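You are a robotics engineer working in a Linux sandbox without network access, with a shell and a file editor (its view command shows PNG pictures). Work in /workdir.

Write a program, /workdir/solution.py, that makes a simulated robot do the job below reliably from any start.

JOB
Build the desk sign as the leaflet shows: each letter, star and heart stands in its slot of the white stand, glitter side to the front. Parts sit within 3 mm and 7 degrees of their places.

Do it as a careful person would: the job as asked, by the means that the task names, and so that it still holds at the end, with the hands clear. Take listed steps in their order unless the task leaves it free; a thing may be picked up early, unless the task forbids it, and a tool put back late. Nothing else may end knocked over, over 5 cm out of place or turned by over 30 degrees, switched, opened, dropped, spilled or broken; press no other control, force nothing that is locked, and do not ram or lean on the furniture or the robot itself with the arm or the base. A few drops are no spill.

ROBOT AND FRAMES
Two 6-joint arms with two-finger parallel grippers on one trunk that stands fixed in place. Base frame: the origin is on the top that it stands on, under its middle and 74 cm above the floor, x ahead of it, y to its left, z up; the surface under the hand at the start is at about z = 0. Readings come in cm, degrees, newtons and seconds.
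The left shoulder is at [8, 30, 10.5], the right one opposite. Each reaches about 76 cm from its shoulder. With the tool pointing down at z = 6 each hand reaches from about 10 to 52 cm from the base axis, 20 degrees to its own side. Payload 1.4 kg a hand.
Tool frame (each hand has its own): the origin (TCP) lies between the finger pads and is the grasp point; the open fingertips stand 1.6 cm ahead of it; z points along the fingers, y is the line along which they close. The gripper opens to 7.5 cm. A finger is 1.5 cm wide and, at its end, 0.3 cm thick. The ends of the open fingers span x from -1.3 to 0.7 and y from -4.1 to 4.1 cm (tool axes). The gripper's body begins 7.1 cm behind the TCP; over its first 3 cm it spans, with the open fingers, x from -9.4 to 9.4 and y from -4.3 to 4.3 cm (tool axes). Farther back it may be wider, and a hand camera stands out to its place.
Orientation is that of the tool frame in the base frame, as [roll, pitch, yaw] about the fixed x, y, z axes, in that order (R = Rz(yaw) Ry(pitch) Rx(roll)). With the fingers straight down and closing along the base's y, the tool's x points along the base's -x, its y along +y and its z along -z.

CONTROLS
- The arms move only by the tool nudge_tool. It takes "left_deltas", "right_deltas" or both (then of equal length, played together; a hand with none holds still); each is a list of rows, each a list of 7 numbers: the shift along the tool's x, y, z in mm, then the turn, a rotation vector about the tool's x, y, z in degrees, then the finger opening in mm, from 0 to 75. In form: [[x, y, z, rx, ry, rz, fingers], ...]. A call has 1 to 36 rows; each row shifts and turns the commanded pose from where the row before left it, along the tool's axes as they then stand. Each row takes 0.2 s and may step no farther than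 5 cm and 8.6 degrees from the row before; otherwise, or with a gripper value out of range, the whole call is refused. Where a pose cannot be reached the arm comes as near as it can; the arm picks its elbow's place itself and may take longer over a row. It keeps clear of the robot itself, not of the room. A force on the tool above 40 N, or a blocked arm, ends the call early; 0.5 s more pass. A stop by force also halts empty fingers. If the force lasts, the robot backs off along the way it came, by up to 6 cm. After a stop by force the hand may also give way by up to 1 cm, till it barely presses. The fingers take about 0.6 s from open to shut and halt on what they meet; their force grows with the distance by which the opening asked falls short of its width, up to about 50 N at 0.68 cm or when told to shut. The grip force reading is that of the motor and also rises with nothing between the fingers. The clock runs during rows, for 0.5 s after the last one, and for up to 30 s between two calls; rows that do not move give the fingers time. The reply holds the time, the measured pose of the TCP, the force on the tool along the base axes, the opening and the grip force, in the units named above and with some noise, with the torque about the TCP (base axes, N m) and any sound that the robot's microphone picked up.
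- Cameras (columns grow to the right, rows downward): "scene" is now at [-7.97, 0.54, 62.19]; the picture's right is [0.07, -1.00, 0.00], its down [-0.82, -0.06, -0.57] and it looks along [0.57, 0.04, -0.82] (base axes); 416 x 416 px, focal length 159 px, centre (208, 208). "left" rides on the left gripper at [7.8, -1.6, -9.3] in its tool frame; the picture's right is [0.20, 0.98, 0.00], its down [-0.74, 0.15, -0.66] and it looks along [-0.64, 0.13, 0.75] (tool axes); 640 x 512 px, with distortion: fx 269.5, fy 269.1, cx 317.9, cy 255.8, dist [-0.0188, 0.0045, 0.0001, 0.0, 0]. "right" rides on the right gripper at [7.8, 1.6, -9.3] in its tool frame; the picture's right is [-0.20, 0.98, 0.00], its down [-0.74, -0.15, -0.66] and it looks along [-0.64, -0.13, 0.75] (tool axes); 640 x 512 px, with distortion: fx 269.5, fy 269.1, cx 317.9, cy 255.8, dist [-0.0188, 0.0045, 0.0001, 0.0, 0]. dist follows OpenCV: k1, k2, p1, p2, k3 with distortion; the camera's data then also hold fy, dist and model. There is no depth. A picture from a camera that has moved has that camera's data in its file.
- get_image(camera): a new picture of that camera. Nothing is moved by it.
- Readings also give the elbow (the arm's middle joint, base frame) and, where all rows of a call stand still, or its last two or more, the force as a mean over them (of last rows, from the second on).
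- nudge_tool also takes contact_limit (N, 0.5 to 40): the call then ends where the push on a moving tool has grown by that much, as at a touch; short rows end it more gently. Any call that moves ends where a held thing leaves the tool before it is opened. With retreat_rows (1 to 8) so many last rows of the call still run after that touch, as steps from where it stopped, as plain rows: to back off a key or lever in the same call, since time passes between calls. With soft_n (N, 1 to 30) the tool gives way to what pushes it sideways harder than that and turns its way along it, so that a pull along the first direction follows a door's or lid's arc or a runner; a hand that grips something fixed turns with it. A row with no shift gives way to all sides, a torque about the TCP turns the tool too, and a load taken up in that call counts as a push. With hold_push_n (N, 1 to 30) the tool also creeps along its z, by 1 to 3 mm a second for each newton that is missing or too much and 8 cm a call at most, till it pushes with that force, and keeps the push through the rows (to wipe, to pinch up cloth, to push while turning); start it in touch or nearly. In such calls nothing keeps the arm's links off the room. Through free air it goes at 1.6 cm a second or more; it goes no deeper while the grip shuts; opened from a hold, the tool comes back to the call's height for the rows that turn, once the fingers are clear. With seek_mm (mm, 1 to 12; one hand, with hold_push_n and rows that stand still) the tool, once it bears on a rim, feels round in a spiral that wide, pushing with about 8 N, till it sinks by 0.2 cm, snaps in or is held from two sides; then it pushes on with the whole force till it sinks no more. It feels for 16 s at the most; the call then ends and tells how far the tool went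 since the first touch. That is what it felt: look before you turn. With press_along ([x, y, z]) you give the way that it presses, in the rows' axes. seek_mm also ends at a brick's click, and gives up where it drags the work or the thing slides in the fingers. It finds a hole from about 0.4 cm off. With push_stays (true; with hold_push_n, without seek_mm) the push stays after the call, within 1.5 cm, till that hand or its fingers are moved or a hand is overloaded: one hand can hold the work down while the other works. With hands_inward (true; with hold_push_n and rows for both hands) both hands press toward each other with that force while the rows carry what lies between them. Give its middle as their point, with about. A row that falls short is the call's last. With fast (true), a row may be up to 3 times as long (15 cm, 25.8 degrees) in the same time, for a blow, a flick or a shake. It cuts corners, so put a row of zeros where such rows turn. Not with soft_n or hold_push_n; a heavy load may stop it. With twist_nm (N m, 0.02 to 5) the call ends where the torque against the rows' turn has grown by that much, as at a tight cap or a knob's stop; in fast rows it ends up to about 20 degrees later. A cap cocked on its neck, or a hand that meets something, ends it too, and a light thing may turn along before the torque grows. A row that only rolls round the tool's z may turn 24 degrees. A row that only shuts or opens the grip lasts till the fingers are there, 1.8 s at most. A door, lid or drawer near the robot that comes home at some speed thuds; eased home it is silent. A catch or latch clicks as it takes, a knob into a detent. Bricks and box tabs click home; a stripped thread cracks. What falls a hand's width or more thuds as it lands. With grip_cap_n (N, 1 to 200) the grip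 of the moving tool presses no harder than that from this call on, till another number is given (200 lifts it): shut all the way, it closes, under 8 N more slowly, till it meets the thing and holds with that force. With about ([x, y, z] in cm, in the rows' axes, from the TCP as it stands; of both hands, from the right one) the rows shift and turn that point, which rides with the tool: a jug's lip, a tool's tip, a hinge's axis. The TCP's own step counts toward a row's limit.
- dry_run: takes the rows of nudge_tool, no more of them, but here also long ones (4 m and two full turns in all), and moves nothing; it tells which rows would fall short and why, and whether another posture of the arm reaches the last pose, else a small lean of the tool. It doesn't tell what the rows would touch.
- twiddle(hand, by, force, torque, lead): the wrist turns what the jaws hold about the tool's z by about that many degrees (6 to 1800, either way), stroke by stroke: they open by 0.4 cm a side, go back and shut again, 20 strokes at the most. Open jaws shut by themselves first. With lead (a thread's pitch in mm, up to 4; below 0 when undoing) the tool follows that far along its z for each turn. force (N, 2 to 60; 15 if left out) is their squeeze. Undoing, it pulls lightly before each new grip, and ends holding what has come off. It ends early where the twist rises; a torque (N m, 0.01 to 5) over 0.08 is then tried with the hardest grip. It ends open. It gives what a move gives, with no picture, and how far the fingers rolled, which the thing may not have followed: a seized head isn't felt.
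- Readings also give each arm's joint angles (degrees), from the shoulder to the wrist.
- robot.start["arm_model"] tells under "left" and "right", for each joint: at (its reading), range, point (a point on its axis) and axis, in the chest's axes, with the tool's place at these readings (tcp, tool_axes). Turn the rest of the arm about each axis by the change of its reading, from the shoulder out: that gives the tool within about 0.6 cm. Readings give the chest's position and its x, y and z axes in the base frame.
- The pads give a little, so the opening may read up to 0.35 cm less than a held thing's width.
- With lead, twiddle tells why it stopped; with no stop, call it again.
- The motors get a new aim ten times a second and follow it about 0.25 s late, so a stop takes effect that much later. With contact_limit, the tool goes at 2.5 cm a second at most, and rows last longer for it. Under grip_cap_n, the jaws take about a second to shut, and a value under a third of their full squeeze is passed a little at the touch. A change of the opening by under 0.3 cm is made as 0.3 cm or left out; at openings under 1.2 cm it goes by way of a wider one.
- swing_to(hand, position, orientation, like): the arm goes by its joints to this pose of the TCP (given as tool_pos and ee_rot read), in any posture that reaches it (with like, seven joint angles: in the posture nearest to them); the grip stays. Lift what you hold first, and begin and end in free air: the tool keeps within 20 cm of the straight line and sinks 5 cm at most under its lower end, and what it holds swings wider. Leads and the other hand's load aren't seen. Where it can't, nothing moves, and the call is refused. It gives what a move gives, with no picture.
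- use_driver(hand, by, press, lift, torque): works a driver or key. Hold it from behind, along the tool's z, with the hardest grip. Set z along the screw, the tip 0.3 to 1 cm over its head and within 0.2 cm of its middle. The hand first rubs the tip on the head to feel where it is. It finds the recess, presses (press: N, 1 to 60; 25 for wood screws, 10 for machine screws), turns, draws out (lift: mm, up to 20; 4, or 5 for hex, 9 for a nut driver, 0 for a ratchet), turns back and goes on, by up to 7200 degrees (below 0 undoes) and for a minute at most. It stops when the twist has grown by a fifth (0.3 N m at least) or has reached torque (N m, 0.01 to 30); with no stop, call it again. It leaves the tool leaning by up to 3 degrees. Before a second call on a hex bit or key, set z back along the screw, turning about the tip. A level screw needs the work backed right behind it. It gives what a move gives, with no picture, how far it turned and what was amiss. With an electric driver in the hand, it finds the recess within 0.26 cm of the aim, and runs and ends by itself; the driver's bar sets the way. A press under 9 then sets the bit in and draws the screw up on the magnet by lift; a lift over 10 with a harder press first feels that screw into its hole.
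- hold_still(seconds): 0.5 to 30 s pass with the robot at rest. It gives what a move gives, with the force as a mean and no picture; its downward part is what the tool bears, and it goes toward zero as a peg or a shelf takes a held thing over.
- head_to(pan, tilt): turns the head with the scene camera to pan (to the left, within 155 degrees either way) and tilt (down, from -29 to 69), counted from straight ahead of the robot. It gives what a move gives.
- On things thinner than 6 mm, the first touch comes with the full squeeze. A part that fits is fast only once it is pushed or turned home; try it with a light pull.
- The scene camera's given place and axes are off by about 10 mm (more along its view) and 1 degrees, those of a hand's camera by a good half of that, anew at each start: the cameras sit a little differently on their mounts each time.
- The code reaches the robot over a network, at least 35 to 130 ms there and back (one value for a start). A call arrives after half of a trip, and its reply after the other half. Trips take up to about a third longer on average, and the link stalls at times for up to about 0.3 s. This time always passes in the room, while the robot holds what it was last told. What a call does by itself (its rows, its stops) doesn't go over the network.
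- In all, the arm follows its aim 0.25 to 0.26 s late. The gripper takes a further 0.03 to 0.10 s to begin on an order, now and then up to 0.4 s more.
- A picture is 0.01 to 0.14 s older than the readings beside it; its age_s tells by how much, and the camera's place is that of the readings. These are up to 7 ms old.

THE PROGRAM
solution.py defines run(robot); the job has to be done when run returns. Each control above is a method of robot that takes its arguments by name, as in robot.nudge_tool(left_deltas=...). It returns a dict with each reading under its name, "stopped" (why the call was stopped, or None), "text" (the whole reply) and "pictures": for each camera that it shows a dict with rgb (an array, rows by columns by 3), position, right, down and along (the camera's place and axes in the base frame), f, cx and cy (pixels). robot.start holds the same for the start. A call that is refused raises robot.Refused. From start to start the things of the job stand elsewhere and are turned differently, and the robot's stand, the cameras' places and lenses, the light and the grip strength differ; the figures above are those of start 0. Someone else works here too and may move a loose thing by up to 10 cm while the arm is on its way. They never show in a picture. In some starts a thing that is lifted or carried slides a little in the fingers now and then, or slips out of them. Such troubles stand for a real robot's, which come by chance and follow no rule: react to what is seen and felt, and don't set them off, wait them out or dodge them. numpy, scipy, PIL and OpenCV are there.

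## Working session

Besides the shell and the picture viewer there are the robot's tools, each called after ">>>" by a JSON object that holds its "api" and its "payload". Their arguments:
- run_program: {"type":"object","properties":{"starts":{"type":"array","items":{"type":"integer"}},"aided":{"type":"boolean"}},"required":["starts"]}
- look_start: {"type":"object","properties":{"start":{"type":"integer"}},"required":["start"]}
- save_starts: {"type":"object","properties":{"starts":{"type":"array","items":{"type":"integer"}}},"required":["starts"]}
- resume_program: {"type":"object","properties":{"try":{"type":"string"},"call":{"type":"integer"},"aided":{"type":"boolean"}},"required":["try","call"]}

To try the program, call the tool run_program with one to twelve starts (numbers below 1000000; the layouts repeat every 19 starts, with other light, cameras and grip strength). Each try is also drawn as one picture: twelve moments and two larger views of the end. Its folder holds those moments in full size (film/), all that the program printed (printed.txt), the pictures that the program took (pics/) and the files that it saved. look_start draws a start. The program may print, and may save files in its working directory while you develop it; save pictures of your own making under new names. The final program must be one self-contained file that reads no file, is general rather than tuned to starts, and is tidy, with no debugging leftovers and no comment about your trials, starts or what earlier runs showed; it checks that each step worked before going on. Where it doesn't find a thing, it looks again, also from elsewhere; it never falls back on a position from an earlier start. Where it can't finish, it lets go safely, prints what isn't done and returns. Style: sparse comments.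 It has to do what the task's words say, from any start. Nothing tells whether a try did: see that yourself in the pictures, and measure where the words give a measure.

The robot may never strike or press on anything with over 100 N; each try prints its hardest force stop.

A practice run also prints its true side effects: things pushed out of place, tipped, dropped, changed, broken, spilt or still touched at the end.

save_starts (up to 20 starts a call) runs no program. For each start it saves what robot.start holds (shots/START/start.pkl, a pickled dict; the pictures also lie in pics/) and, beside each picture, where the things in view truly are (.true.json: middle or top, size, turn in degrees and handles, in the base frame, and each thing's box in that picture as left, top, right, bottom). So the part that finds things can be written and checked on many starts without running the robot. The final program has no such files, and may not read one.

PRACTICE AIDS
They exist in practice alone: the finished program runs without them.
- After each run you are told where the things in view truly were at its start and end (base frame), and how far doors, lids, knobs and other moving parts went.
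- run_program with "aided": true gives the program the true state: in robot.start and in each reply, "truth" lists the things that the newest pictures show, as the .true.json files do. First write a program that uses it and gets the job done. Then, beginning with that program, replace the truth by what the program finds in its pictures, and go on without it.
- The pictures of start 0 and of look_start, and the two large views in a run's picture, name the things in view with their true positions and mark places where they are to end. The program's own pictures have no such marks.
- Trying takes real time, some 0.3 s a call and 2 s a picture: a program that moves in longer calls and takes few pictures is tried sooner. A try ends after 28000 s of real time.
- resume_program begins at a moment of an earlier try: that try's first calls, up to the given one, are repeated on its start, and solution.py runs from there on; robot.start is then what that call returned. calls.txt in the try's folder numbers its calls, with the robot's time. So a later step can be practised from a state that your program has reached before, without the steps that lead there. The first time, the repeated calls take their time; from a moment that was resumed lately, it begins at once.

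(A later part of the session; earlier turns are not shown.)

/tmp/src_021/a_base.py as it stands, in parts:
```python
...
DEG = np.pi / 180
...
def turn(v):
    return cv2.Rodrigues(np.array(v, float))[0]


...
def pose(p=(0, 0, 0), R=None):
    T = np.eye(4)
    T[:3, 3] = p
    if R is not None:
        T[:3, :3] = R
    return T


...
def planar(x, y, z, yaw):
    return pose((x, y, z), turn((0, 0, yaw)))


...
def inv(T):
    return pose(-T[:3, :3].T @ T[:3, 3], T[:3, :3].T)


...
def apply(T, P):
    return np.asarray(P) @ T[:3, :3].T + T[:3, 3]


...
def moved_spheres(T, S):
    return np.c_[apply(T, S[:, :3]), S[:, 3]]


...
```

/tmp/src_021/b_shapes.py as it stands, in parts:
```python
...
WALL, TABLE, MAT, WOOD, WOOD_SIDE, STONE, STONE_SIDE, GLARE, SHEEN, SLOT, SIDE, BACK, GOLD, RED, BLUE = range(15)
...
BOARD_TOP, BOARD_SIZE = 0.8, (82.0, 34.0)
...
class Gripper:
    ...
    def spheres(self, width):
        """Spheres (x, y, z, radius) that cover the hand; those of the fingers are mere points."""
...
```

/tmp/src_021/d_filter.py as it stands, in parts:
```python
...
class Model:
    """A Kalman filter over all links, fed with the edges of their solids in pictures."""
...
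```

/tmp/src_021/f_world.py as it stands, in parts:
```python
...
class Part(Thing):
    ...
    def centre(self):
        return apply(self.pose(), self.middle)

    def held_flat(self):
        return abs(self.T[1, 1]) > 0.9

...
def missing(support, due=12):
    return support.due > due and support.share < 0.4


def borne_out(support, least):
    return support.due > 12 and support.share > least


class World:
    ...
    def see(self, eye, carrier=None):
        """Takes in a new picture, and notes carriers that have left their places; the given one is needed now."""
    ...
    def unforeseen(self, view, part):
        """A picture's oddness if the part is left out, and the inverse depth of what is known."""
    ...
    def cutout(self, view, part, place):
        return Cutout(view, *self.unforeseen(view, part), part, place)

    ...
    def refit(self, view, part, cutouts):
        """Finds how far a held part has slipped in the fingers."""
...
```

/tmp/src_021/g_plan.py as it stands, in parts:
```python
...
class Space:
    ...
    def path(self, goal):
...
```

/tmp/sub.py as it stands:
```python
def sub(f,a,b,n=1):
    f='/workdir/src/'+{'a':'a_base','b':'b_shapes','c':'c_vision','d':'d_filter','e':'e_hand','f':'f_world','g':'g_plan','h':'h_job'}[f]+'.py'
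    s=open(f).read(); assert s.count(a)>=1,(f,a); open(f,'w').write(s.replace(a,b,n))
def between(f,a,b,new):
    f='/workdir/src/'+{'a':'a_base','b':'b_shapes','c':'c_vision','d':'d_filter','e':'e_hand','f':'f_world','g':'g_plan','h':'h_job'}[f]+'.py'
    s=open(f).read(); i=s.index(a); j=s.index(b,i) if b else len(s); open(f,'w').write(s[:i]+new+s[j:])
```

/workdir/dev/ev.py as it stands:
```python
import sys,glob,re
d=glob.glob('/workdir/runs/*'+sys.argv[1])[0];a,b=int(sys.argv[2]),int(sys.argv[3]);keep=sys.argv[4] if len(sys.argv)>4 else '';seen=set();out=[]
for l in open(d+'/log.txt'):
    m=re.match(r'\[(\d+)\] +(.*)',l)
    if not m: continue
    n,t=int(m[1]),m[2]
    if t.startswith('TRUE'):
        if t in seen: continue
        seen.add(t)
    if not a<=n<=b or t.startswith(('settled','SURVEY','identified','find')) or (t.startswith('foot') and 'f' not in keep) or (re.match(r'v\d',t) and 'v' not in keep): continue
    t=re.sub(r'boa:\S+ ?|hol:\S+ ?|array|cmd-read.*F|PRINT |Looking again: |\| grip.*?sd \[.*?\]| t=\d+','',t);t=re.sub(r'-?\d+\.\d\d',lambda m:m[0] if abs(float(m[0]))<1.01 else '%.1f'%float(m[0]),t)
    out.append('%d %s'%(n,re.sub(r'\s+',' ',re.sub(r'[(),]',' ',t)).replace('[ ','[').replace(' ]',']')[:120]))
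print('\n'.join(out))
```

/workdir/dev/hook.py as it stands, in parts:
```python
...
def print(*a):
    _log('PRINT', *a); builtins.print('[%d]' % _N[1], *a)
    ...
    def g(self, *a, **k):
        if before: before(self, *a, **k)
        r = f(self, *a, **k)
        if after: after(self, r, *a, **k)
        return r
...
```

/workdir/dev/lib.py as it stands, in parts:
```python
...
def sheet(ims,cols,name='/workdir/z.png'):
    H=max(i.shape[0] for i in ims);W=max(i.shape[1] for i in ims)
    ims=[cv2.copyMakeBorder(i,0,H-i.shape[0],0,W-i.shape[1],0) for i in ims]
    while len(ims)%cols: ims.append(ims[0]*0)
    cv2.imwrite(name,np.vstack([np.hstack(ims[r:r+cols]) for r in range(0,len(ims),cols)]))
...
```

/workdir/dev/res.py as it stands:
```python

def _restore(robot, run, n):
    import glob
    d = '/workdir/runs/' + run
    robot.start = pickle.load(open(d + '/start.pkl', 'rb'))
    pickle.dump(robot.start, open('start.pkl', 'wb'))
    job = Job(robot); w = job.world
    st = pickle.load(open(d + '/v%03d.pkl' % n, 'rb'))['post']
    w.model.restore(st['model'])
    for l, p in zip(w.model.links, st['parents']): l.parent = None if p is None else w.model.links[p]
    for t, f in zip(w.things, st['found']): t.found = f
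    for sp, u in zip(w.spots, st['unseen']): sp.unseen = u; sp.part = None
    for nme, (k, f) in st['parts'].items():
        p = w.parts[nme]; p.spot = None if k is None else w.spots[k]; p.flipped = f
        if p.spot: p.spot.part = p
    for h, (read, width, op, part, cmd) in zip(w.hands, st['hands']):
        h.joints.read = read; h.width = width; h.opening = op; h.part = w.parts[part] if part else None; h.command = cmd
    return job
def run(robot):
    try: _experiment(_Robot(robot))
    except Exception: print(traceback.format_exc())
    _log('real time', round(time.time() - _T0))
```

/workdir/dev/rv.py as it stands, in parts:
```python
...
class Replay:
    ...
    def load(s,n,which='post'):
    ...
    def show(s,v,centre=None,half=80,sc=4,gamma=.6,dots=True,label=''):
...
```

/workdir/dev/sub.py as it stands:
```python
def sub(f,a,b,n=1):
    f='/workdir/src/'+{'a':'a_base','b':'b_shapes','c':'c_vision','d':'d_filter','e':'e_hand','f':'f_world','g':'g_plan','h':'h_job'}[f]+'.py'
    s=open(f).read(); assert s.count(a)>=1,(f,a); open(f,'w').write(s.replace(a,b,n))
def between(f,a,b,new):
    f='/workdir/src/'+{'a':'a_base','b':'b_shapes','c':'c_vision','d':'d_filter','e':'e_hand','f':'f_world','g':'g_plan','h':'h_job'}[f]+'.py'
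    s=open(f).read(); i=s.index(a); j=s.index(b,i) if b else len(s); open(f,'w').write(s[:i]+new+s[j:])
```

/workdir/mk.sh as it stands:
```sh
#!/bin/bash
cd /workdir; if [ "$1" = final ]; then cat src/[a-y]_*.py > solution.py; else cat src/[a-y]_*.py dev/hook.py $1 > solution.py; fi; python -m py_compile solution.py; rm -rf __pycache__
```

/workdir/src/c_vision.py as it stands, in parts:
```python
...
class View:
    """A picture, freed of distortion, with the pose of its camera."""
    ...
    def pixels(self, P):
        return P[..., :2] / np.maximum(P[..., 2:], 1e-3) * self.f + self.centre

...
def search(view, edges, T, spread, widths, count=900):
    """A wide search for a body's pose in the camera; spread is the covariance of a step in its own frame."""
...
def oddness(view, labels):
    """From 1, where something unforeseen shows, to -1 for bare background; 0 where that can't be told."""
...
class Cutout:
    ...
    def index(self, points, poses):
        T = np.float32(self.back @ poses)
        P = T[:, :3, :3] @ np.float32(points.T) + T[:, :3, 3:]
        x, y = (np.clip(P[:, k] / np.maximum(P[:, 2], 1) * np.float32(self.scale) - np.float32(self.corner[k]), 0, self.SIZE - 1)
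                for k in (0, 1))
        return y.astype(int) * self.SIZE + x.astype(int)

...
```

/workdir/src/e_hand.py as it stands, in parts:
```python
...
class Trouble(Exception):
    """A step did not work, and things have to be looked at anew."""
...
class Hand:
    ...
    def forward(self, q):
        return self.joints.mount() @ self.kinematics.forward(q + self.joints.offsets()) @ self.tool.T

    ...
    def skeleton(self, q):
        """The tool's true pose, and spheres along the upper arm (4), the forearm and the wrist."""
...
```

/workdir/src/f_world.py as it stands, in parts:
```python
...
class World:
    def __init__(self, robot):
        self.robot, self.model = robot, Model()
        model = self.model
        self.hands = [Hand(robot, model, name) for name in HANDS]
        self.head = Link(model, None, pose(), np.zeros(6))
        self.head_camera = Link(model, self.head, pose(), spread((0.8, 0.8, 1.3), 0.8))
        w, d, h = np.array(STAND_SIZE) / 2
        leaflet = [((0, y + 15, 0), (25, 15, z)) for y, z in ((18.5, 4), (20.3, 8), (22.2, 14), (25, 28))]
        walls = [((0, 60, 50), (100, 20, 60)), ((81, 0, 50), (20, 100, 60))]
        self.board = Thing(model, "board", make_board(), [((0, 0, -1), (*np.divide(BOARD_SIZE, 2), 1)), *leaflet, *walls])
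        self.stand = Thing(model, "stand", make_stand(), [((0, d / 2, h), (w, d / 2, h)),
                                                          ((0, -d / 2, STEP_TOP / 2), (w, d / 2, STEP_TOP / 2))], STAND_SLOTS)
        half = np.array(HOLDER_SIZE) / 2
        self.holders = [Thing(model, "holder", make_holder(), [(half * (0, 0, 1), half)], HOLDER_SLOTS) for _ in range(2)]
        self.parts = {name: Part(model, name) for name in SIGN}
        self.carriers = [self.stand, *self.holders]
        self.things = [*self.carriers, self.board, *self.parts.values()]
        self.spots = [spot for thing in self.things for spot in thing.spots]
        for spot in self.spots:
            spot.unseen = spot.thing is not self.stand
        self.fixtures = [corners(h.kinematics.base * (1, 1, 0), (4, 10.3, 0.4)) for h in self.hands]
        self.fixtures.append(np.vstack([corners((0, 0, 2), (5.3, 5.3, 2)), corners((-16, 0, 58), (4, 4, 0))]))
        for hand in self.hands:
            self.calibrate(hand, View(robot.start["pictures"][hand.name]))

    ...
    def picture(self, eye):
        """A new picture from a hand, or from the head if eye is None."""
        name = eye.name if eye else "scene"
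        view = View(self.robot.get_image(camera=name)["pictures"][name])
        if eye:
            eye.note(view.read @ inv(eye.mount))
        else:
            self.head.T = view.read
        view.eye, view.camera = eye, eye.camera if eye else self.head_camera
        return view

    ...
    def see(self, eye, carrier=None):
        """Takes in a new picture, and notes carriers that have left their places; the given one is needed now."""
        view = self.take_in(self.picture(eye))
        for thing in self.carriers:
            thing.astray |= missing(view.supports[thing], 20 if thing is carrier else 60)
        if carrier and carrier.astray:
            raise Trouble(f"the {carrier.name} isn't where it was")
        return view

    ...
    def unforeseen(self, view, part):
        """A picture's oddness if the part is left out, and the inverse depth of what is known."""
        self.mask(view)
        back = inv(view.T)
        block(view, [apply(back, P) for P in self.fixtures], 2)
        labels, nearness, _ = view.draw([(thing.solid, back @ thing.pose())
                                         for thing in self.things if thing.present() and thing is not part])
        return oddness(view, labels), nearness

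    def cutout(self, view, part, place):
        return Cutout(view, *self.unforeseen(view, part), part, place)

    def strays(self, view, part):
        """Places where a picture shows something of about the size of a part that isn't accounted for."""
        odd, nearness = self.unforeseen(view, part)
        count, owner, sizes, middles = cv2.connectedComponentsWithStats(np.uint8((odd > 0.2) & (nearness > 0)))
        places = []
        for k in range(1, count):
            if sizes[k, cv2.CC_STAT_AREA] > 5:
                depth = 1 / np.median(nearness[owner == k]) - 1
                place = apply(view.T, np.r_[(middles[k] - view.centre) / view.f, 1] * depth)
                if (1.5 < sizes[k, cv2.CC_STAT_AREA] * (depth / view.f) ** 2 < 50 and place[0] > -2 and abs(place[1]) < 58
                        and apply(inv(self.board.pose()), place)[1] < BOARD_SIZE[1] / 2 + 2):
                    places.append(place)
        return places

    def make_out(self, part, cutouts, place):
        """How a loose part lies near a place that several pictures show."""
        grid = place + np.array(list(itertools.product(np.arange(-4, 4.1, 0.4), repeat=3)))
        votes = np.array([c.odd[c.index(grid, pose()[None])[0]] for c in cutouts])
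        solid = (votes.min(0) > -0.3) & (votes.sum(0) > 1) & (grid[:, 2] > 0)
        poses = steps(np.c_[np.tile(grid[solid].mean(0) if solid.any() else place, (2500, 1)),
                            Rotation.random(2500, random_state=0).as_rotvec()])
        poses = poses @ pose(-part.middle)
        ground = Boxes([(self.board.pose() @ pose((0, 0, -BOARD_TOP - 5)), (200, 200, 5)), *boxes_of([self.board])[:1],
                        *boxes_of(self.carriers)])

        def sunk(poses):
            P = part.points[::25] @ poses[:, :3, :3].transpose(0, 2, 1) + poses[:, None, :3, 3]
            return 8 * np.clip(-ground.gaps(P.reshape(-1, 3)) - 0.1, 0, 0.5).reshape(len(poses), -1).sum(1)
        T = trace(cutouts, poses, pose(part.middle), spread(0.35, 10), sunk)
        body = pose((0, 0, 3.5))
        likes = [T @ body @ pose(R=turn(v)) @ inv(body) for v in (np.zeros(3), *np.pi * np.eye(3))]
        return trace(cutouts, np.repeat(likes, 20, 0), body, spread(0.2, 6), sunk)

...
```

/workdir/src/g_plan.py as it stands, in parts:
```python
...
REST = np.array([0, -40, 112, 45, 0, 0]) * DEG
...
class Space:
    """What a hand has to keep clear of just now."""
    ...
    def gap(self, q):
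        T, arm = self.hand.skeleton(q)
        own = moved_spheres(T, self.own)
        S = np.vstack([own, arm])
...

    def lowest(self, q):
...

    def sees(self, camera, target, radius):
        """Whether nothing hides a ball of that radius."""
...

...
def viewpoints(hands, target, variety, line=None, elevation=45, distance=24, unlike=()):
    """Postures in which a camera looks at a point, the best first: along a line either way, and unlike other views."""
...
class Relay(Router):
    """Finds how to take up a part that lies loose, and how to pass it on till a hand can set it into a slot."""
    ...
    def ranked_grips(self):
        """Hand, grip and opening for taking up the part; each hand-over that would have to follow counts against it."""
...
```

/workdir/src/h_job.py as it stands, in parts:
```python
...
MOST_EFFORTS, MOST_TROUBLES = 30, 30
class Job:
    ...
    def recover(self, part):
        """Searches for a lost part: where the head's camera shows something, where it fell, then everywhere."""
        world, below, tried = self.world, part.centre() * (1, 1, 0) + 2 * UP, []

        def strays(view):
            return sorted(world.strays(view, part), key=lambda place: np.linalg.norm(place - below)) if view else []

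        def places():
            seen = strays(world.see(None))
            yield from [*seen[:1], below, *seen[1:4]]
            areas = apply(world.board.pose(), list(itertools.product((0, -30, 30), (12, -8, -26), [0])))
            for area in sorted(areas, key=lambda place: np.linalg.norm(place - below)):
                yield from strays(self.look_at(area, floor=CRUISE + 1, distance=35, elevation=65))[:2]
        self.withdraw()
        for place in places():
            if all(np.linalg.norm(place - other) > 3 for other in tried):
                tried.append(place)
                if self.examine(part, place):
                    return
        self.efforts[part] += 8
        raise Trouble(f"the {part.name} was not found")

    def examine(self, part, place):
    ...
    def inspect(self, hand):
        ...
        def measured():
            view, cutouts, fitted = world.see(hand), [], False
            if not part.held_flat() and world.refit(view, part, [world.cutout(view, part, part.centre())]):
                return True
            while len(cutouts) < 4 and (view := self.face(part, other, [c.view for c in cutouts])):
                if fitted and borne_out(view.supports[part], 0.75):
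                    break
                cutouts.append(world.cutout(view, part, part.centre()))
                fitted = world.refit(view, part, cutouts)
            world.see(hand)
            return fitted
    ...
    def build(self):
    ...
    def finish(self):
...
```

View /workdir/z.png

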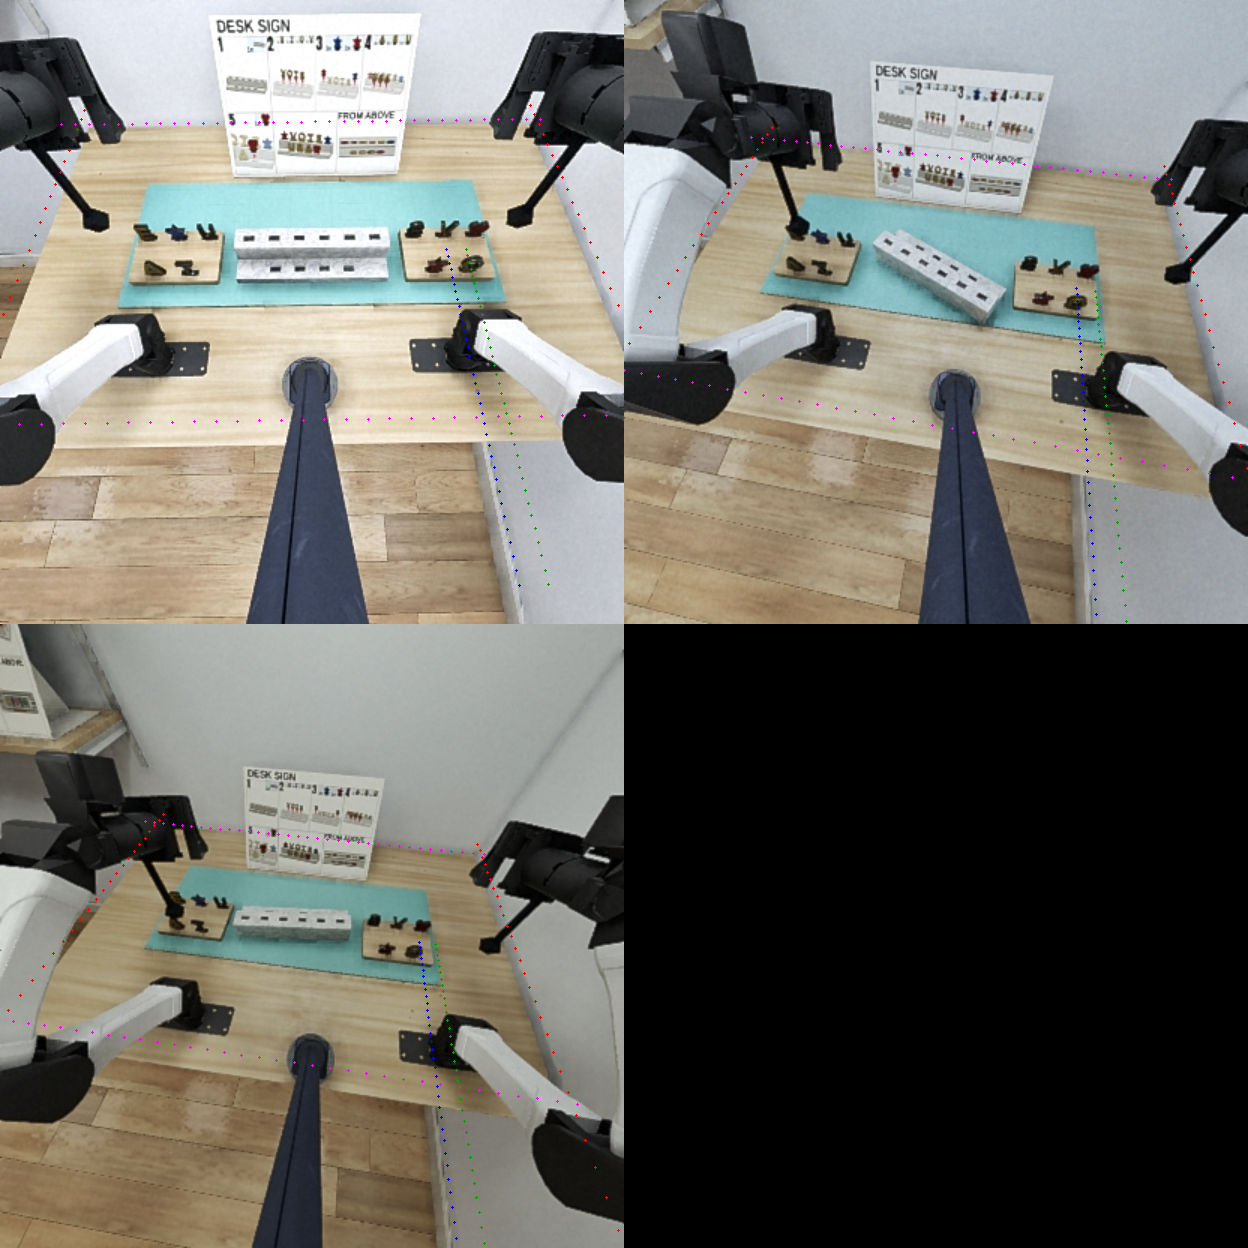

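```bash
cd /workdir/dev; cat > p5.py <<'EOF'
from sub import *
sub('h','''            view, cutouts, fitted = world.see(hand), [], False
            if not part.held_flat() and world.refit(view, part, [world.cutout(view, part, part.centre())]):
                return True
''','''            cutouts, fitted = [], False
            if not part.held_flat():
                view = world.see(hand)
                if world.refit(view, part, [world.cutout(view, part, part.centre())]):
                    return True
''')
sub('f','''            thing.astray |= missing(view.supports[thing], 20 if thing is carrier else 60)
''','''            support = view.supports[thing]
            thing.astray = missing(support, 20 if thing is carrier else 60) or (thing.astray and not borne_out(support, 0.85))
''')
between('f','    def strays(self','    def make_out','''    def strays(self, view, part):
        """Places where a picture shows something of about the size of a part that isn't accounted for."""
        odd, nearness, labels = self.unforeseen(view, part)
        if not view.eye:
            before, now = cv2.erode(self.first_look.tones[..., 0], np.ones((3, 3))), view.tones[..., 0]
            odd = np.where(labels == TABLE, np.minimum(odd, 8 * (0.8 - now / (before + 1))), odd)
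        count, owner, sizes, middles = cv2.connectedComponentsWithStats(np.uint8((odd > 0.2) & (nearness > 0)))
        places = []
        for k in range(1, count):
            if sizes[k, cv2.CC_STAT_AREA] > 5:
                depth = 1 / np.median(nearness[owner == k]) - 1
                place = apply(view.T, np.r_[(middles[k] - view.centre) / view.f, 1] * depth)
                if 1.5 < sizes[k, cv2.CC_STAT_AREA] * (depth / view.f) ** 2 < 50 and self.is_likely(place):
                    places.append(place)
        return places

    def is_likely(self, place):
        """Whether it is worth looking for a part there."""
        x, y, _ = apply(inv(self.board.pose()), place)
        return (abs(x) < 63 and y < BOARD_SIZE[1] / 2 + 2 and place[0] > -2
                and all(np.linalg.norm((place - hand.kinematics.base)[:2]) > 8.5 for hand in self.hands)
                and all(np.linalg.norm(place - other) > 4 for other in self.dead_ends))

''')
sub('f','''"""A picture's oddness if the part is left out, and the inverse depth of what is known."""''','''"""A picture's oddness if the part is left out, and the inverse depth and the labels of what is known."""''')
sub('f','return oddness(view, labels), nearness','return oddness(view, labels), nearness, labels')
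sub('f','*self.unforeseen(view, part), part, place','*self.unforeseen(view, part)[:2], part, place')
sub('f','''        self.robot, self.model = robot, Model()
''','''        self.robot, self.model, self.first_look, self.dead_ends = robot, Model(), None, []
''')
sub('f','''            self.head.T = view.read
''','''            self.head.T, self.first_look = view.read, self.first_look or view
''')
sub('f','((81, 0, 50), (20, 100, 60))','((82, 0, 50), (20, 100, 60))')
sub('h','''        self.efforts[part] += 8
        raise Trouble(f"the {part.name} was not found")''','''        self.efforts[part] += 5
        world.dead_ends.clear()
        raise Trouble(f"the {part.name} was not found")''')
sub('h','''        self.efforts[part] += 8
        if self.efforts[part] < MOST_EFFORTS:
''','''        self.efforts[part] += 5
        if self.efforts[part] < MOST_EFFORTS:
            self.world.dead_ends.append(part.centre())
''')
EOF
python p5.py; cat > an18.py <<'EOF'
from rv import *
import re
for d in sorted(glob.glob('../runs/01[5-9]_*')+glob.glob('../runs/023_start122')):
    L=open(d+'/log.txt').read().split('\n') if os.path.exists(d+'/log.txt') else []
    r=None
    for i,l in enumerate(L):
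        m=re.search(r'RECOVER (.*?) \[(.*)\]',l)
        if not m: continue
        n=next((int(x[1]) for x in (re.search(r'v(\d+) scene',k) for k in L[i:i+4]) if x),None)
        if n is None: continue
        try:
            r=r or Replay(d);w=r.w;w.first_look=r.load(0);v=r.load(n)
        except Exception as e: print(d,e);break
        below=np.array(m[2].split(),float)
        tr=next((re.search(r'TRUE .*?\[\[(.*?)\]',k) for k in L[i-6:i+40] if 'TRUE '+m[1] in k),None)
        print(d[-12:],m[1],[tuple(map(int,p[:2].round())) for p in sorted(w.strays(v,w.parts[m[1]]),key=lambda p:np.linalg.norm((p-below)[:2]))],tr and tr[1])
EOF
python an18.py
```

```text
018_start114 V [(44, -25)] 44.8, -25.4, 1.4
018_start114 blue star [(57, 11)] 55.3, 10.9, 2.8
018_start114 blue star [(57, 11)] None
018_start114 blue star [(57, 12)] None
018_start114 blue star [(57, 12)] None
018_start114 blue star [(57, 12)] 55.3, 10.9, 2.8
018_start114 U [(32, 23), (57, 12)] 32.8, 22.0, 2.6
018_start114 U [(32, 23), (57, 12)] 32.8, 22.0, 2.6
018_start114 U [(32, 23), (57, 12)] 32.8, 22.0, 2.6
018_start114 U [(57, 12), (32, 23)] 32.8, 22.0, 2.6
018_start114 U [(57, 12), (32, 23)] 32.8, 22.0, 2.6
018_start114 S [(32, 23), (35, -15)] 34.7, -15.2, 2.8
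018_start114 A [(32, 23), (24, 37)] 26.2, 36.6, 2.6
018_start115 T [] 29.6, 25.8, 1.4
018_start116 T [(15, 26)] 15.0, 25.8, 1.1
018_start116 T [(15, 26)] None
018_start116 T [(15, 26)] None
018_start116 T [(15, 26)] None
018_start116 T [(15, 26)] None
018_start117 E [] 38.1, 40.5, 4.0
018_start117 red star [(20, -24)] 20.3, -23.2, 1.1
018_start117 blue star [] 38.9, -5.3, 3.2
018_start117 blue star [] None
018_start117 blue star [] None
018_start117 blue star [] None
018_start117 heart [(43, -19)] 43.6, -19.6, 1.4
023_start122 S [(37, -24)] None
023_start122 heart [(36, -62)] None
023_start122 heart [(36, -62)] None
023_start122 heart [(36, -62)] None
```

```bash
cd /workdir/dev; cat x6.py | head -30; python - <<'EOF'
from rv import *
r=Replay('../runs/023_start122');w=r.w;r.load(212);p=w.parts['heart']
for h in w.hands: h.joints.read=REST.copy();h.command=h.kinematics.forward(REST)
for yaw in (-99,-9,81,171):
    p.T=planar(38.1,-61.2,.6,yaw*DEG)@pose(R=turn((-90*DEG,0,0)))@pose(-p.boxes[0][0]);p.found=True;p.parent=None
    G=Relay(w,p,[]).ranked_grips();print(yaw,len(G),[(h.name,round(g.width,1),o) for h,g,o in G[:2]])
h=w.hands[1];sp=Space(w,h,alone=True);p.found=False;sp=Space(w,h,alone=True);t=np.array([36,-62,1.])
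print(sum(sp.lowest(q)>9.5 and sp.gap(q)>3 and sp.sees(c,t,1.8) for _,q,c in viewpoints([h],t,0,elevation=65,distance=22)))
EOF
```

```text
def _experiment(robot):
    job = _restore(robot, '021_start122', 79); w = job.world; hand = w.hands[1]; part = w.parts['U']
    v = View(pickle.load(open('/workdir/runs/021_start122/v079.pkl', 'rb'))['pic']); v.T = hand.camera.pose()
    real = robot._r.nudge_tool
    def nudge(**k):
        builtins.print('DRY', robot._r.dry_run(**k)['text'][:300])
        r = real(**k); builtins.print([l[:330] for l in r['text'].split('\n') if not l.startswith(('left_', 'right_', 'chest', 'head', 'clock', 'truth'))]); return r
    robot.nudge_tool = nudge
    try: job.look_at(part.centre(), hand, line=part.pose()[:3, 1], elevation=30, distance=19, unlike=[v])
    except Trouble as t: builtins.print(t)
    builtins.print(hand.commanded() / DEG, Space(w, hand).gap(hand.commanded()), w.hands[0].commanded() / DEG)
-99 1 [('right', np.float64(5.3), np.float64(7.3))]
-9 6 [('right', np.float64(4.1), np.float64(6.1)), ('right', np.float64(4.1), np.float64(6.1))]
81 1 [('right', np.float64(5.3), np.float64(6.5))]
171 3 [('right', np.float64(3.6), np.float64(5.6)), ('right', np.float64(3.6), np.float64(5.6))]
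37
```

```bash
cd /workdir; cat > dev/x8.py <<'EOF'
def _experiment(robot):
    job = _restore(robot, '023_start122', 211); w = job.world
    w.first_look = View(pickle.load(open('/workdir/runs/023_start122/v000.pkl', 'rb'))['pic'])
    try: job.build()
    finally: job.finish()
EOF
./mk.sh "dev/res.py dev/x8.py"; sed -n '/^ *78[0-4] /p' runs/023_start122/calls.txt
```

```text
780 1280.8 s dry_run
781 1285.2 s nudge_tool
782 1285.3 s get_image
783 1285.6 s get_image
784 1286.2 s dry_run
```

>>> {"api": "resume_program", "payload": {"try": "023_start122", "call": 782, "aided": true}}

```text
start 122: the program ran to its end; ended at 1457 s after 89 calls; force stops 0; side effects: none; picture: runs/024_start122/film.png
truly, at the start (base frame, cm): sign stand middle [27.0, -0.8, 3.9], turned -90.0 degrees; standing star middle [24.0, -26.7, 4.1], turned -90.0 degrees; standing v letter middle [33.0, -30.3, 4.0], turned -90.0 degrees; standing o letter middle [24.0, -33.9, 4.2], turned -90.0 degrees; standing t letter middle [24.0, 25.1, 4.0], turned 90.0 degrees; standing e letter middle [33.0, 35.5, 4.0], turned -90.0 degrees; standing star middle [33.0, 28.7, 4.1], turned -90.0 degrees; standing u letter middle [33.0, 21.9, 4.1], turned 90.0 degrees; standing s letter middle [33.0, -23.5, 4.1], turned 90.0 degrees; standing a letter middle [24.0, 32.3, 4.1], turned -90.0 degrees; standing heart middle [33.0, -37.1, 3.9], turned -90.0 degrees; letter holder middle [28.5, 28.7, 1.7], turned -90.0 degrees; letter holder middle [28.5, -30.3, 1.7], turned -90.0 degrees; work board middle [34.0, -0.8, 0.4], turned -90.0 degrees; sign leaflet middle [62.9, -2.1, 13.3], turned -90.0 degrees
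truly, at the end (base frame, cm): sign stand middle [27.0, -0.8, 3.9], turned -90.0 degrees; standing star middle [29.4, 12.2, 8.6], turned -90.0 degrees; standing v letter middle [29.4, 7.0, 8.5], turned -90.0 degrees; standing o letter middle [29.4, 1.8, 8.7], turned -90.0 degrees; standing t letter middle [29.4, -3.4, 8.5], turned -90.0 degrees; standing e letter middle [29.4, -8.6, 8.5], turned -90.0 degrees; standing star middle [29.4, -13.8, 8.6], turned -90.0 degrees; standing u letter middle [24.3, 7.0, 4.6], turned -90.0 degrees; standing s letter middle [24.3, 1.8, 4.6], turned -90.0 degrees; standing a letter middle [24.3, -3.4, 4.6], turned -90.0 degrees; standing heart middle [38.1, -61.2, 0.6], turned -99.0 degrees; letter holder middle [28.6, 28.7, 1.7], turned -90.0 degrees; letter holder middle [28.4, -30.3, 1.7], turned -90.0 degrees; work board middle [34.0, -0.8, 0.4], turned -90.0 degrees
[16] Looking again: no way was found to take up the heart.
[32] Looking again: no way was found to take up the heart.
[48] Looking again: no way was found to take up the heart.
[65] Looking again: no way was found to take up the heart.
[83] Looking again: no way was found to take up the heart.
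[89] Not done: heart.
```

```bash
cd /workdir; python dev/ev.py 024_start122 0 50 v | cut -c1-130; cd dev; python rv.py ../runs/024_start122 heart 2 3 4 5
```

```text
1 v000 scene sta:128/0.97 
1 RECOVER heart [33.5 -34.5 15.5]
2 v001 scene sta:130/0.98 
2 examine [35.7 -62.3 0.83]
5 v002 right 
8 v003 right 
11 v004 right 
11 v004 right 
14 v005 right 
14 examined True [38.1 -62.0 0.67] [0.01 -1. -0.02] None 
16 no way was found to take up the heart.
17 v006 scene sta:129/0.97 
17 RECOVER heart [38.1 -62.0 0.67]
18 v007 scene sta:129/0.97 
18 examine [38.1 -62.0 2.]
21 v008 right 
24 v009 right 
27 v010 right 
27 v010 right 
30 v011 right 
30 examined True [37.9 -61.9 0.8] [0.01 -1. -0.02] None 
32 no way was found to take up the heart.
33 v012 scene sta:128/0.98 
33 RECOVER heart [37.9 -61.9 0.8]
34 v013 scene sta:127/0.98 
34 examine [37.9 -61.9 2.]
37 v014 right 
40 v015 right 
43 v016 right 
43 v016 right 
46 v017 right 
46 examined True [37.7 -61.7 0.83] [-0. -1. -0.02] None 
48 no way was found to take up the heart.
49 v018 scene sta:128/0.97 
49 RECOVER heart [37.7 -61.7 0.83]
50 v019 scene sta:127/0.98 
50 examine [37.7 -61.7 2.]
```

```bash
cd /workdir/dev; cat > an19.py <<'EOF'
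from rv import *
r=Replay('../runs/024_start122');w=r.w;ims=[]
for n in (2,3,4,5):
    v=r.load(n);im=v.rgb.astype(np.uint8)[...,::-1].copy()
    for x,c in ((62,(0,0,255)),(65,(255,0,0)),(68,(0,160,0))):
        for u in v.pixels(apply(inv(v.T)@w.board.pose(),[(x,y,-.8) for y in range(-20,40,2)])): cv2.circle(im,tuple(np.int32(u)),1,c,-1)
    ims.append(im[::-1,::-1].copy())
sheet(ims,2)
EOF
python an19.py
```

```text
(no output)
```

View /workdir/z.png

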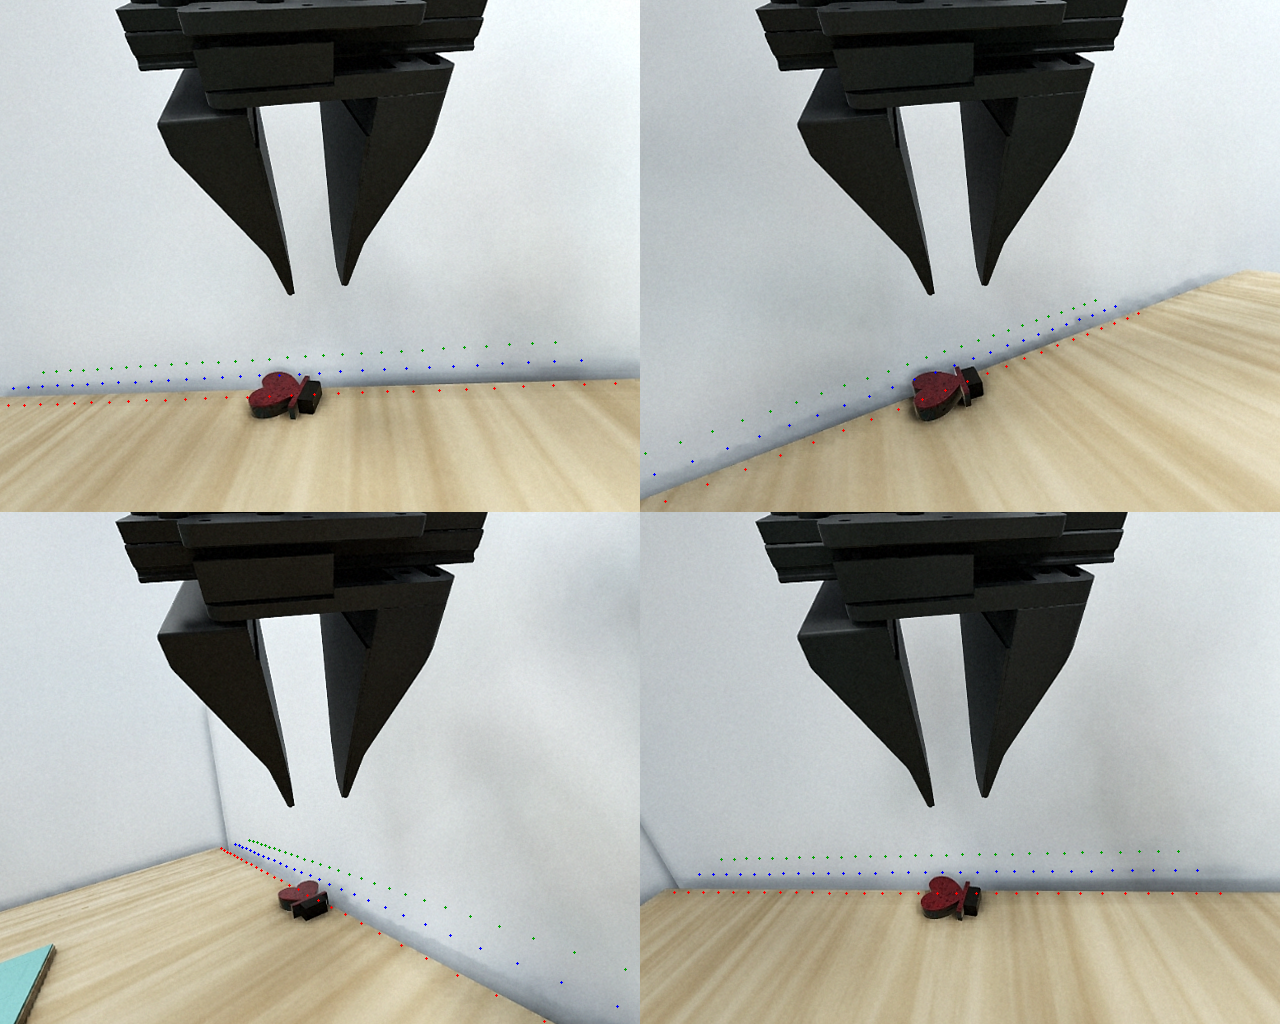

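```bash
cd /workdir/dev; python - <<'EOF'
from sub import *
sub('f','((82, 0, 50), (20, 100, 60))','((85, 0, 50), (20, 100, 60))')
sub('f','abs(x) < 63 and','abs(x) < 65 and')
EOF
cd ..; ./mk.sh "dev/res.py dev/x8.py"
```

```text
(no output)
```

>>> {"api": "resume_program", "payload": {"try": "023_start122", "call": 782, "aided": true}}

```text
start 122: the program ran to its end; ended at 2830 s after 776 calls; force stops 0; side effects: none; picture: runs/025_start122/film.png
truly, at the start (base frame, cm): sign stand middle [27.0, -0.8, 3.9], turned -90.0 degrees; standing star middle [24.0, -26.7, 4.1], turned -90.0 degrees; standing v letter middle [33.0, -30.3, 4.0], turned -90.0 degrees; standing o letter middle [24.0, -33.9, 4.2], turned -90.0 degrees; standing t letter middle [24.0, 25.1, 4.0], turned 90.0 degrees; standing e letter middle [33.0, 35.5, 4.0], turned -90.0 degrees; standing star middle [33.0, 28.7, 4.1], turned -90.0 degrees; standing u letter middle [33.0, 21.9, 4.1], turned 90.0 degrees; standing s letter middle [33.0, -23.5, 4.1], turned 90.0 degrees; standing a letter middle [24.0, 32.3, 4.1], turned -90.0 degrees; standing heart middle [33.0, -37.1, 3.9], turned -90.0 degrees; letter holder middle [28.5, 28.7, 1.7], turned -90.0 degrees; letter holder middle [28.5, -30.3, 1.7], turned -90.0 degrees; work board middle [34.0, -0.8, 0.4], turned -90.0 degrees; sign leaflet middle [62.9, -2.1, 13.3], turned -90.0 degrees
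truly, at the end (base frame, cm): sign stand middle [27.0, -0.8, 3.9], turned -90.0 degrees; standing star middle [29.4, 12.2, 8.6], turned -90.0 degrees; standing v letter middle [29.4, 7.0, 8.5], turned -90.0 degrees; standing o letter middle [29.4, 1.8, 8.7], turned -90.0 degrees; standing t letter middle [29.4, -3.4, 8.5], turned -90.0 degrees; standing e letter middle [29.4, -8.6, 8.5], turned -90.0 degrees; standing star middle [29.4, -13.8, 8.6], turned -90.0 degrees; standing u letter middle [24.3, 7.0, 4.6], turned -90.0 degrees; standing s letter middle [24.3, 1.8, 4.6], turned -90.0 degrees; standing a letter middle [24.3, -3.4, 4.6], turned -90.0 degrees; standing heart middle [36.8, -62.0, 0.6], turned -85.0 degrees; letter holder middle [28.6, 28.7, 1.7], turned -90.0 degrees; letter holder middle [28.4, -30.3, 1.7], turned -90.0 degrees; work board middle [34.0, -0.8, 0.4], turned -90.0 degrees
[198] Looking again: the heart was not found.
[273] Looking again: the right hand was stopped: stopped in row 17 (right hand): the arm was blocked; the commanded pose is now the measured one.
[348] Looking again: the right hand was stopped: stopped in row 18 (right hand): the arm was blocked; the commanded pose is now the measured one.
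[466] Looking again: the heart was not found.
[519] Looking again: the heart wasn't gripped.
[536] Looking again: the right hand was stopped: stopped in row 12 (right hand): the arm was blocked; the commanded pose is now the measured one.
[577] Looking again: the heart isn't where it was.
[605] Looking again: the heart isn't where it was.
[637] Looking again: the right hand didn't get to the heart.
[676] Looking again: the right hand didn't get to the heart.
[766] Looking again: no way was found to take up the heart.
[776] Not done: heart.
```

```bash
cd /workdir; python dev/ev.py 025_start122 0 40 v | cut -c1-130;  python dev/ev.py 025_start122 195 776 | grep -v "examine" | cut -c1-175; grep "!!" runs/025_start122/log.txt | cut -c1-200 | sed 's/stopped in row.*measured one//' | head
```

```text
1 v000 scene sta:128/0.98 
1 RECOVER heart [33.5 -34.5 15.5]
2 v001 scene sta:128/0.97 
2 examine [35.7 -62.3 0.83]
5 v002 right 
8 v003 right 
11 v004 right 
11 v004 right 
14 v005 right 
14 v005 right !hea:56/0.15 
14 examined False False
14 examine [33.5 -34.5 2.]
17 v006 right sta:14/0.86 
20 v007 right 
23 v008 right sta:87/0.97 
26 v009 right 
26 examined False False
31 v010 left sta:22/0.98 
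31 examine [53.0 -16.4 0.85]
36 v011 right 
198 the heart was not found.
202 RECOVER heart [33.5 -34.5 15.5]
261 !! None [-0.11 -1.4 2.7 -0.91 -0.01 -0.52] []
272 reply nudge_tool stopped in row 17 right hand : the arm was blocked; the commanded pose is now the measured one ['clock:
273 !! stopped in row 17 right hand : the arm was blocked; the commanded pose is now the measured one [-0. -0. 0. 0. 0.02 0.
273 the right hand was stopped: stopped in row 17 right hand : the arm was blocked; the commanded pose is now the measured o
277 RECOVER heart [33.5 -34.5 15.5]
316 !! None [-0.43 -1.5 3.8 -1.4 -0.44 0.05] ['stops so far: 1']
326 !! None [-0.29 -1.7 4.3 -1.7 -0.36 0.17] ['stops so far: 1']
347 reply nudge_tool stopped in row 18 right hand : the arm was blocked; the commanded pose is now the measured one ['clock:
348 !! stopped in row 18 right hand : the arm was blocked; the commanded pose is now the measured one [0.05 -0. -0.02 0.04 0
348 the right hand was stopped: stopped in row 18 right hand : the arm was blocked; the commanded pose is now the measured o
352 RECOVER heart [33.5 -34.5 15.5]
372 !! None [-0.58 -0.98 3.4 -0.91 0.3 -0.5] ['stops so far: 2']
385 !! None [-0.54 -1.1 3.6 -1.4 0.18 -0.58] ['stops so far: 2']
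456 !! None [-0.98 1.3 -2.9 0.99 -1.6 -0.07] ['stops so far: 2']
462 !! None [-0.9 0.06 -2.8 1.6 -1.9 -0.37] ['stops so far: 2']
466 the heart was not found.
470 RECOVER heart [33.5 -34.5 15.5]
506 GATHER heart right at [1.6 -0.31 2.7] way [-0.87 0.5 0.] w 5.3 7.3
506 close in right at [1.6 -0.31 2.7] way [-0.87 0.5 0.] w 5.3 [36.7 -61.1 1.8]
519 the heart wasn't gripped.
523 RECOVER heart [36.7 -61.1 1.8]
535 reply nudge_tool stopped in row 12 right hand : the arm was blocked; the commanded pose is now the measured one ['clock:
536 !! stopped in row 12 right hand : the arm was blocked; the commanded pose is now the measured one [-0.06 -0.01 0.01 -0.0
536 the right hand was stopped: stopped in row 12 right hand : the arm was blocked; the commanded pose is now the measured o
540 RECOVER heart [36.7 -61.1 1.8]
574 GATHER heart right at [-1.5 0.41 2.7] way [0.87 -0.5 -0.] w 5.3 7.3
574 close in right at [-1.5 0.41 2.7] way [0.87 -0.5 -0.] w 5.3 [9.5 -62.7 1.2]
577 the heart isn't where it was.
581 RECOVER heart [9.5 -62.7 1.2]
602 GATHER heart right at [0.68 0. 0.52] way [-0.97 0. 0.26] w 1.2 3.2
602 close in right at [0.68 0. 0.52] way [-0.97 0. 0.26] w 1.2 [28.0 -60.6 3.2]
605 the heart isn't where it was.
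609 RECOVER heart [28.0 -60.6 3.2]
626 GATHER heart right at [-1.2 -1.4 2.7] way [0.34 0.94 -0.] w 5.3 7.3
626 close in right at [-1.2 -1.4 2.7] way [0.34 0.94 -0.] w 5.3 [36.8 -62.7 0.66]
637 the right hand didn't get to the heart.
641 RECOVER heart [36.7 -62.7 0.69]
665 GATHER heart right at [-1.2 -1.4 2.7] way [0.34 0.94 -0.] w 5.3 7.3
665 close in right at [-1.2 -1.4 2.7] way [0.34 0.94 -0.] w 5.3 [36.7 -62.7 0.65]
676 the right hand didn't get to the heart.
680 RECOVER heart [36.7 -62.7 0.68]
691 !! None [-0.9 -0.79 2.8 -0.83 0.49 -0.51] ['stops so far: 3']
694 !! None [-0.86 -0.77 3.0 -0.89 0.69 -0.36] ['stops so far: 3']
697 !! None [-0.87 -0.74 2.9 -0.85 0.69 -0.36] ['stops so far: 3']
710 !! None [-0.65 -1.1 3.1 -0.77 0.15 -0.29] ['stops so far: 3']
742 !! None [-0.53 -1.3 3.5 -0.46 -0.43 0.31] ['stops so far: 3']
766 no way was found to take up the heart.
767 AUDIT
767 CONFIRM O
770 CONFIRM S
773 audited [-0.3 0.5 0.3] [-0.4 -0.3 0.1] [-0.3 -0.2 0.1] [-0. 0.8 -0.1] [-0.5 0.4 -0.2] [-0.3 0.9 -0.7] [0.1 0.5 0.] [0.3 
776 Not done: heart.
776 real time 1210
[73]     !! None [-0.06 -2.35  4.51 -1.67 -0.41  0.15] []
[261]     !! None [-0.11 -1.37  2.66 -0.91 -0.01 -0.52] []
[273]     !!  [-0.   -0.    0.    0.    0.02  0.09] ['stops so far: 1']
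[316]     !! None [-0.43 -1.46  3.77 -1.35 -0.44  0.05] ['stops so far: 1']
[326]     !! None [-0.29 -1.72  4.32 -1.72 -0.36  0.17] ['stops so far: 1']
[348]     !!  [ 0.05 -0.   -0.02  0.04  0.09 -0.05] ['stops so far: 2']
[372]     !! None [-0.58 -0.98  3.43 -0.91  0.3  -0.5 ] ['stops so far: 2']
[385]     !! None [-0.54 -1.1   3.61 -1.44  0.18 -0.58] ['stops so far: 2']
[456]     !! None [-0.98  1.26 -2.85  0.99 -1.55 -0.07] ['stops so far: 2']
[462]     !! None [-0.9   0.06 -2.78  1.59 -1.91 -0.37] ['stops so far: 2']
```

```bash
cd /workdir/dev; cat > an20.py <<'EOF'
from rv import *
import re
d='../runs/025_start122';L=open(d+'/log.txt').read().split('\n');r=Replay(d);w=r.w;ims=[]
for i,l in enumerate(L):
    if '!!' in l:
        k=next(x for x in L[i:] if re.search(r'v(\d+) ',x));n=int(re.search(r'v(\d+) ',k)[1]);v=r.load(n)
        ex=next((x for x in L[i::-1] if 'examine [' in x),'')
        if not v.eye: print(l[:6],'blocked; last',ex[:50]);continue
        h=v.eye;T,arm=h.skeleton(h.joints.read);S=np.vstack([moved_spheres(T,h.gripper.spheres(2.2)),arm]);P=apply(inv(w.board.pose()),S[:,:3])
        print(l[:6],n,h.name,(h.joints.read/DEG).round(),T[:3,3].round(),'reach %.0f'%np.linalg.norm((T[:3,3]-h.kinematics.base)[:2]),'max x %.1f y %.1f'%((P[:,0]+S[:,3]).max(),(P[:,1]+S[:,3]).max()),l[l.index('None')+5:][:38])
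        if len(ims)<6: ims.append(r.show(v,None,sc=1,label=str(n))[::1,::1])
sheet([cv2.resize(i,None,fx=.66,fy=.66) for i in ims],3)
EOF
python an20.py; ls ../runs/025_start122 | grep -v pkl
```

```text
[73]   19 left [-36.  42.  53.  51.  15.  21.] [49. -5. 13.] reach 55 max x 8.1 y 19.0 [-0.06 -2.35  4.51 -1.67 -0.41  0.15] 
[261]  68 left [-74.  14.  80.  52.  20.  25.] [ 13. -13.  18.] reach 44 max x 16.5 y -15.1 [-0.11 -1.37  2.66 -0.91 -0.01 -0.52] 
[273]  blocked; last [262]   examine [  5.41 -60.85   0.04]
[316]  83 left [-42.  41.  55.  47.   2.   4.] [47. -7. 12.] reach 56 max x 11.3 y 17.4 [-0.43 -1.46  3.77 -1.35 -0.44  0.05] 
[326]  85 left [-41.  41.  56.  47.   2.   4.] [47. -7. 12.] reach 55 max x 11.2 y 17.4 [-0.29 -1.72  4.32 -1.72 -0.36  0.17] 
[348]  blocked; last [337]   examine [  5.65 -60.94   0.06]
[372]  97 left [-68.  17.  78.  49.   6.   7.] [ 21. -13.  18.] reach 46 max x 16.5 y -8.0 [-0.58 -0.98  3.43 -0.91  0.3  -0.5 ] 
[385]  100 left [-68.  29.  59.  68.  31.  46.] [ 17. -15.  18.] reach 47 max x 19.3 y -9.3 [-0.54 -1.1   3.61 -1.44  0.18 -0.58] 
[456]  117 left [75.  8. 89. 75. -3.  3.] [13. 61. 15.] reach 31 max x -30.7 y -15.9 [-0.98  1.26 -2.85  0.99 -1.55 -0.07] 
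[462]  119 left [75. 16. 86. 79. 26. 92.] [18. 63. 12.] reach 35 max x -32.1 y -10.8 [-0.9   0.06 -2.78  1.59 -1.91 -0.37] 
[536]  blocked; last [524]   examine [ 35.61 -62.83   0.85]
[691]  184 left [-68.  32.  63.  55.  24.  31.] [ 19. -18.  15.] reach 50 max x 21.7 y -8.6 [-0.9  -0.79  2.78 -0.83  0.49 -0.51] 
[694]  185 left [-68.  32.  63.  54.  24.  31.] [ 19. -18.  15.] reach 50 max x 21.6 y -8.6 [-0.86 -0.77  2.95 -0.89  0.69 -0.36] 
[697]  186 left [-68.  32.  63.  55.  24.  31.] [ 19. -18.  15.] reach 50 max x 21.7 y -8.6 [-0.87 -0.74  2.9  -0.85  0.69 -0.36] 
[710]  189 left [-59.  24.  68.  56.  20.  26.] [ 26. -13.  18.] reach 47 max x 15.2 y -3.6 [-0.65 -1.13  3.15 -0.77  0.15 -0.29] 
[742]  197 left [-31.  29.  68.  51.  18.  25.] [46.  1. 15.] reach 50 max x 2.5 y 16.8 [-0.53 -1.3   3.51 -0.46 -0.43  0.31] 
calls.txt
film
film.png
log.txt
pics
printed.txt
solution.py
```

```bash
cd /workdir/dev; cat > an21.py <<'EOF'
from rv import *
ims=[]
for d,n in (('023_start121',58),('025_start122',10),('025_start122',4),('023_start122',18)):
    r=Replay('../runs/'+d);w=r.w;v=r.load(n);im=np.clip((v.rgb-100)*1.7,0,255).astype(np.uint8)[...,::-1].copy()
    for x,c in ((62.5,(0,0,255)),(65,(255,0,0)),(67.5,(0,160,0))):
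        for y in (40,):
          for u in v.pixels(apply(inv(v.T)@w.board.pose(),[(x,y,z) for z in range(-1,60,3)]+[(x,yy,-.8) for yy in range(-20,40,3)])): cv2.circle(im,tuple(np.int32(np.clip(u,-999,999))),1,c,-1)
    ims.append(im[::-1,::-1].copy())
sheet(ims,2)
EOF
python an21.py
```

```text
(no output)
```

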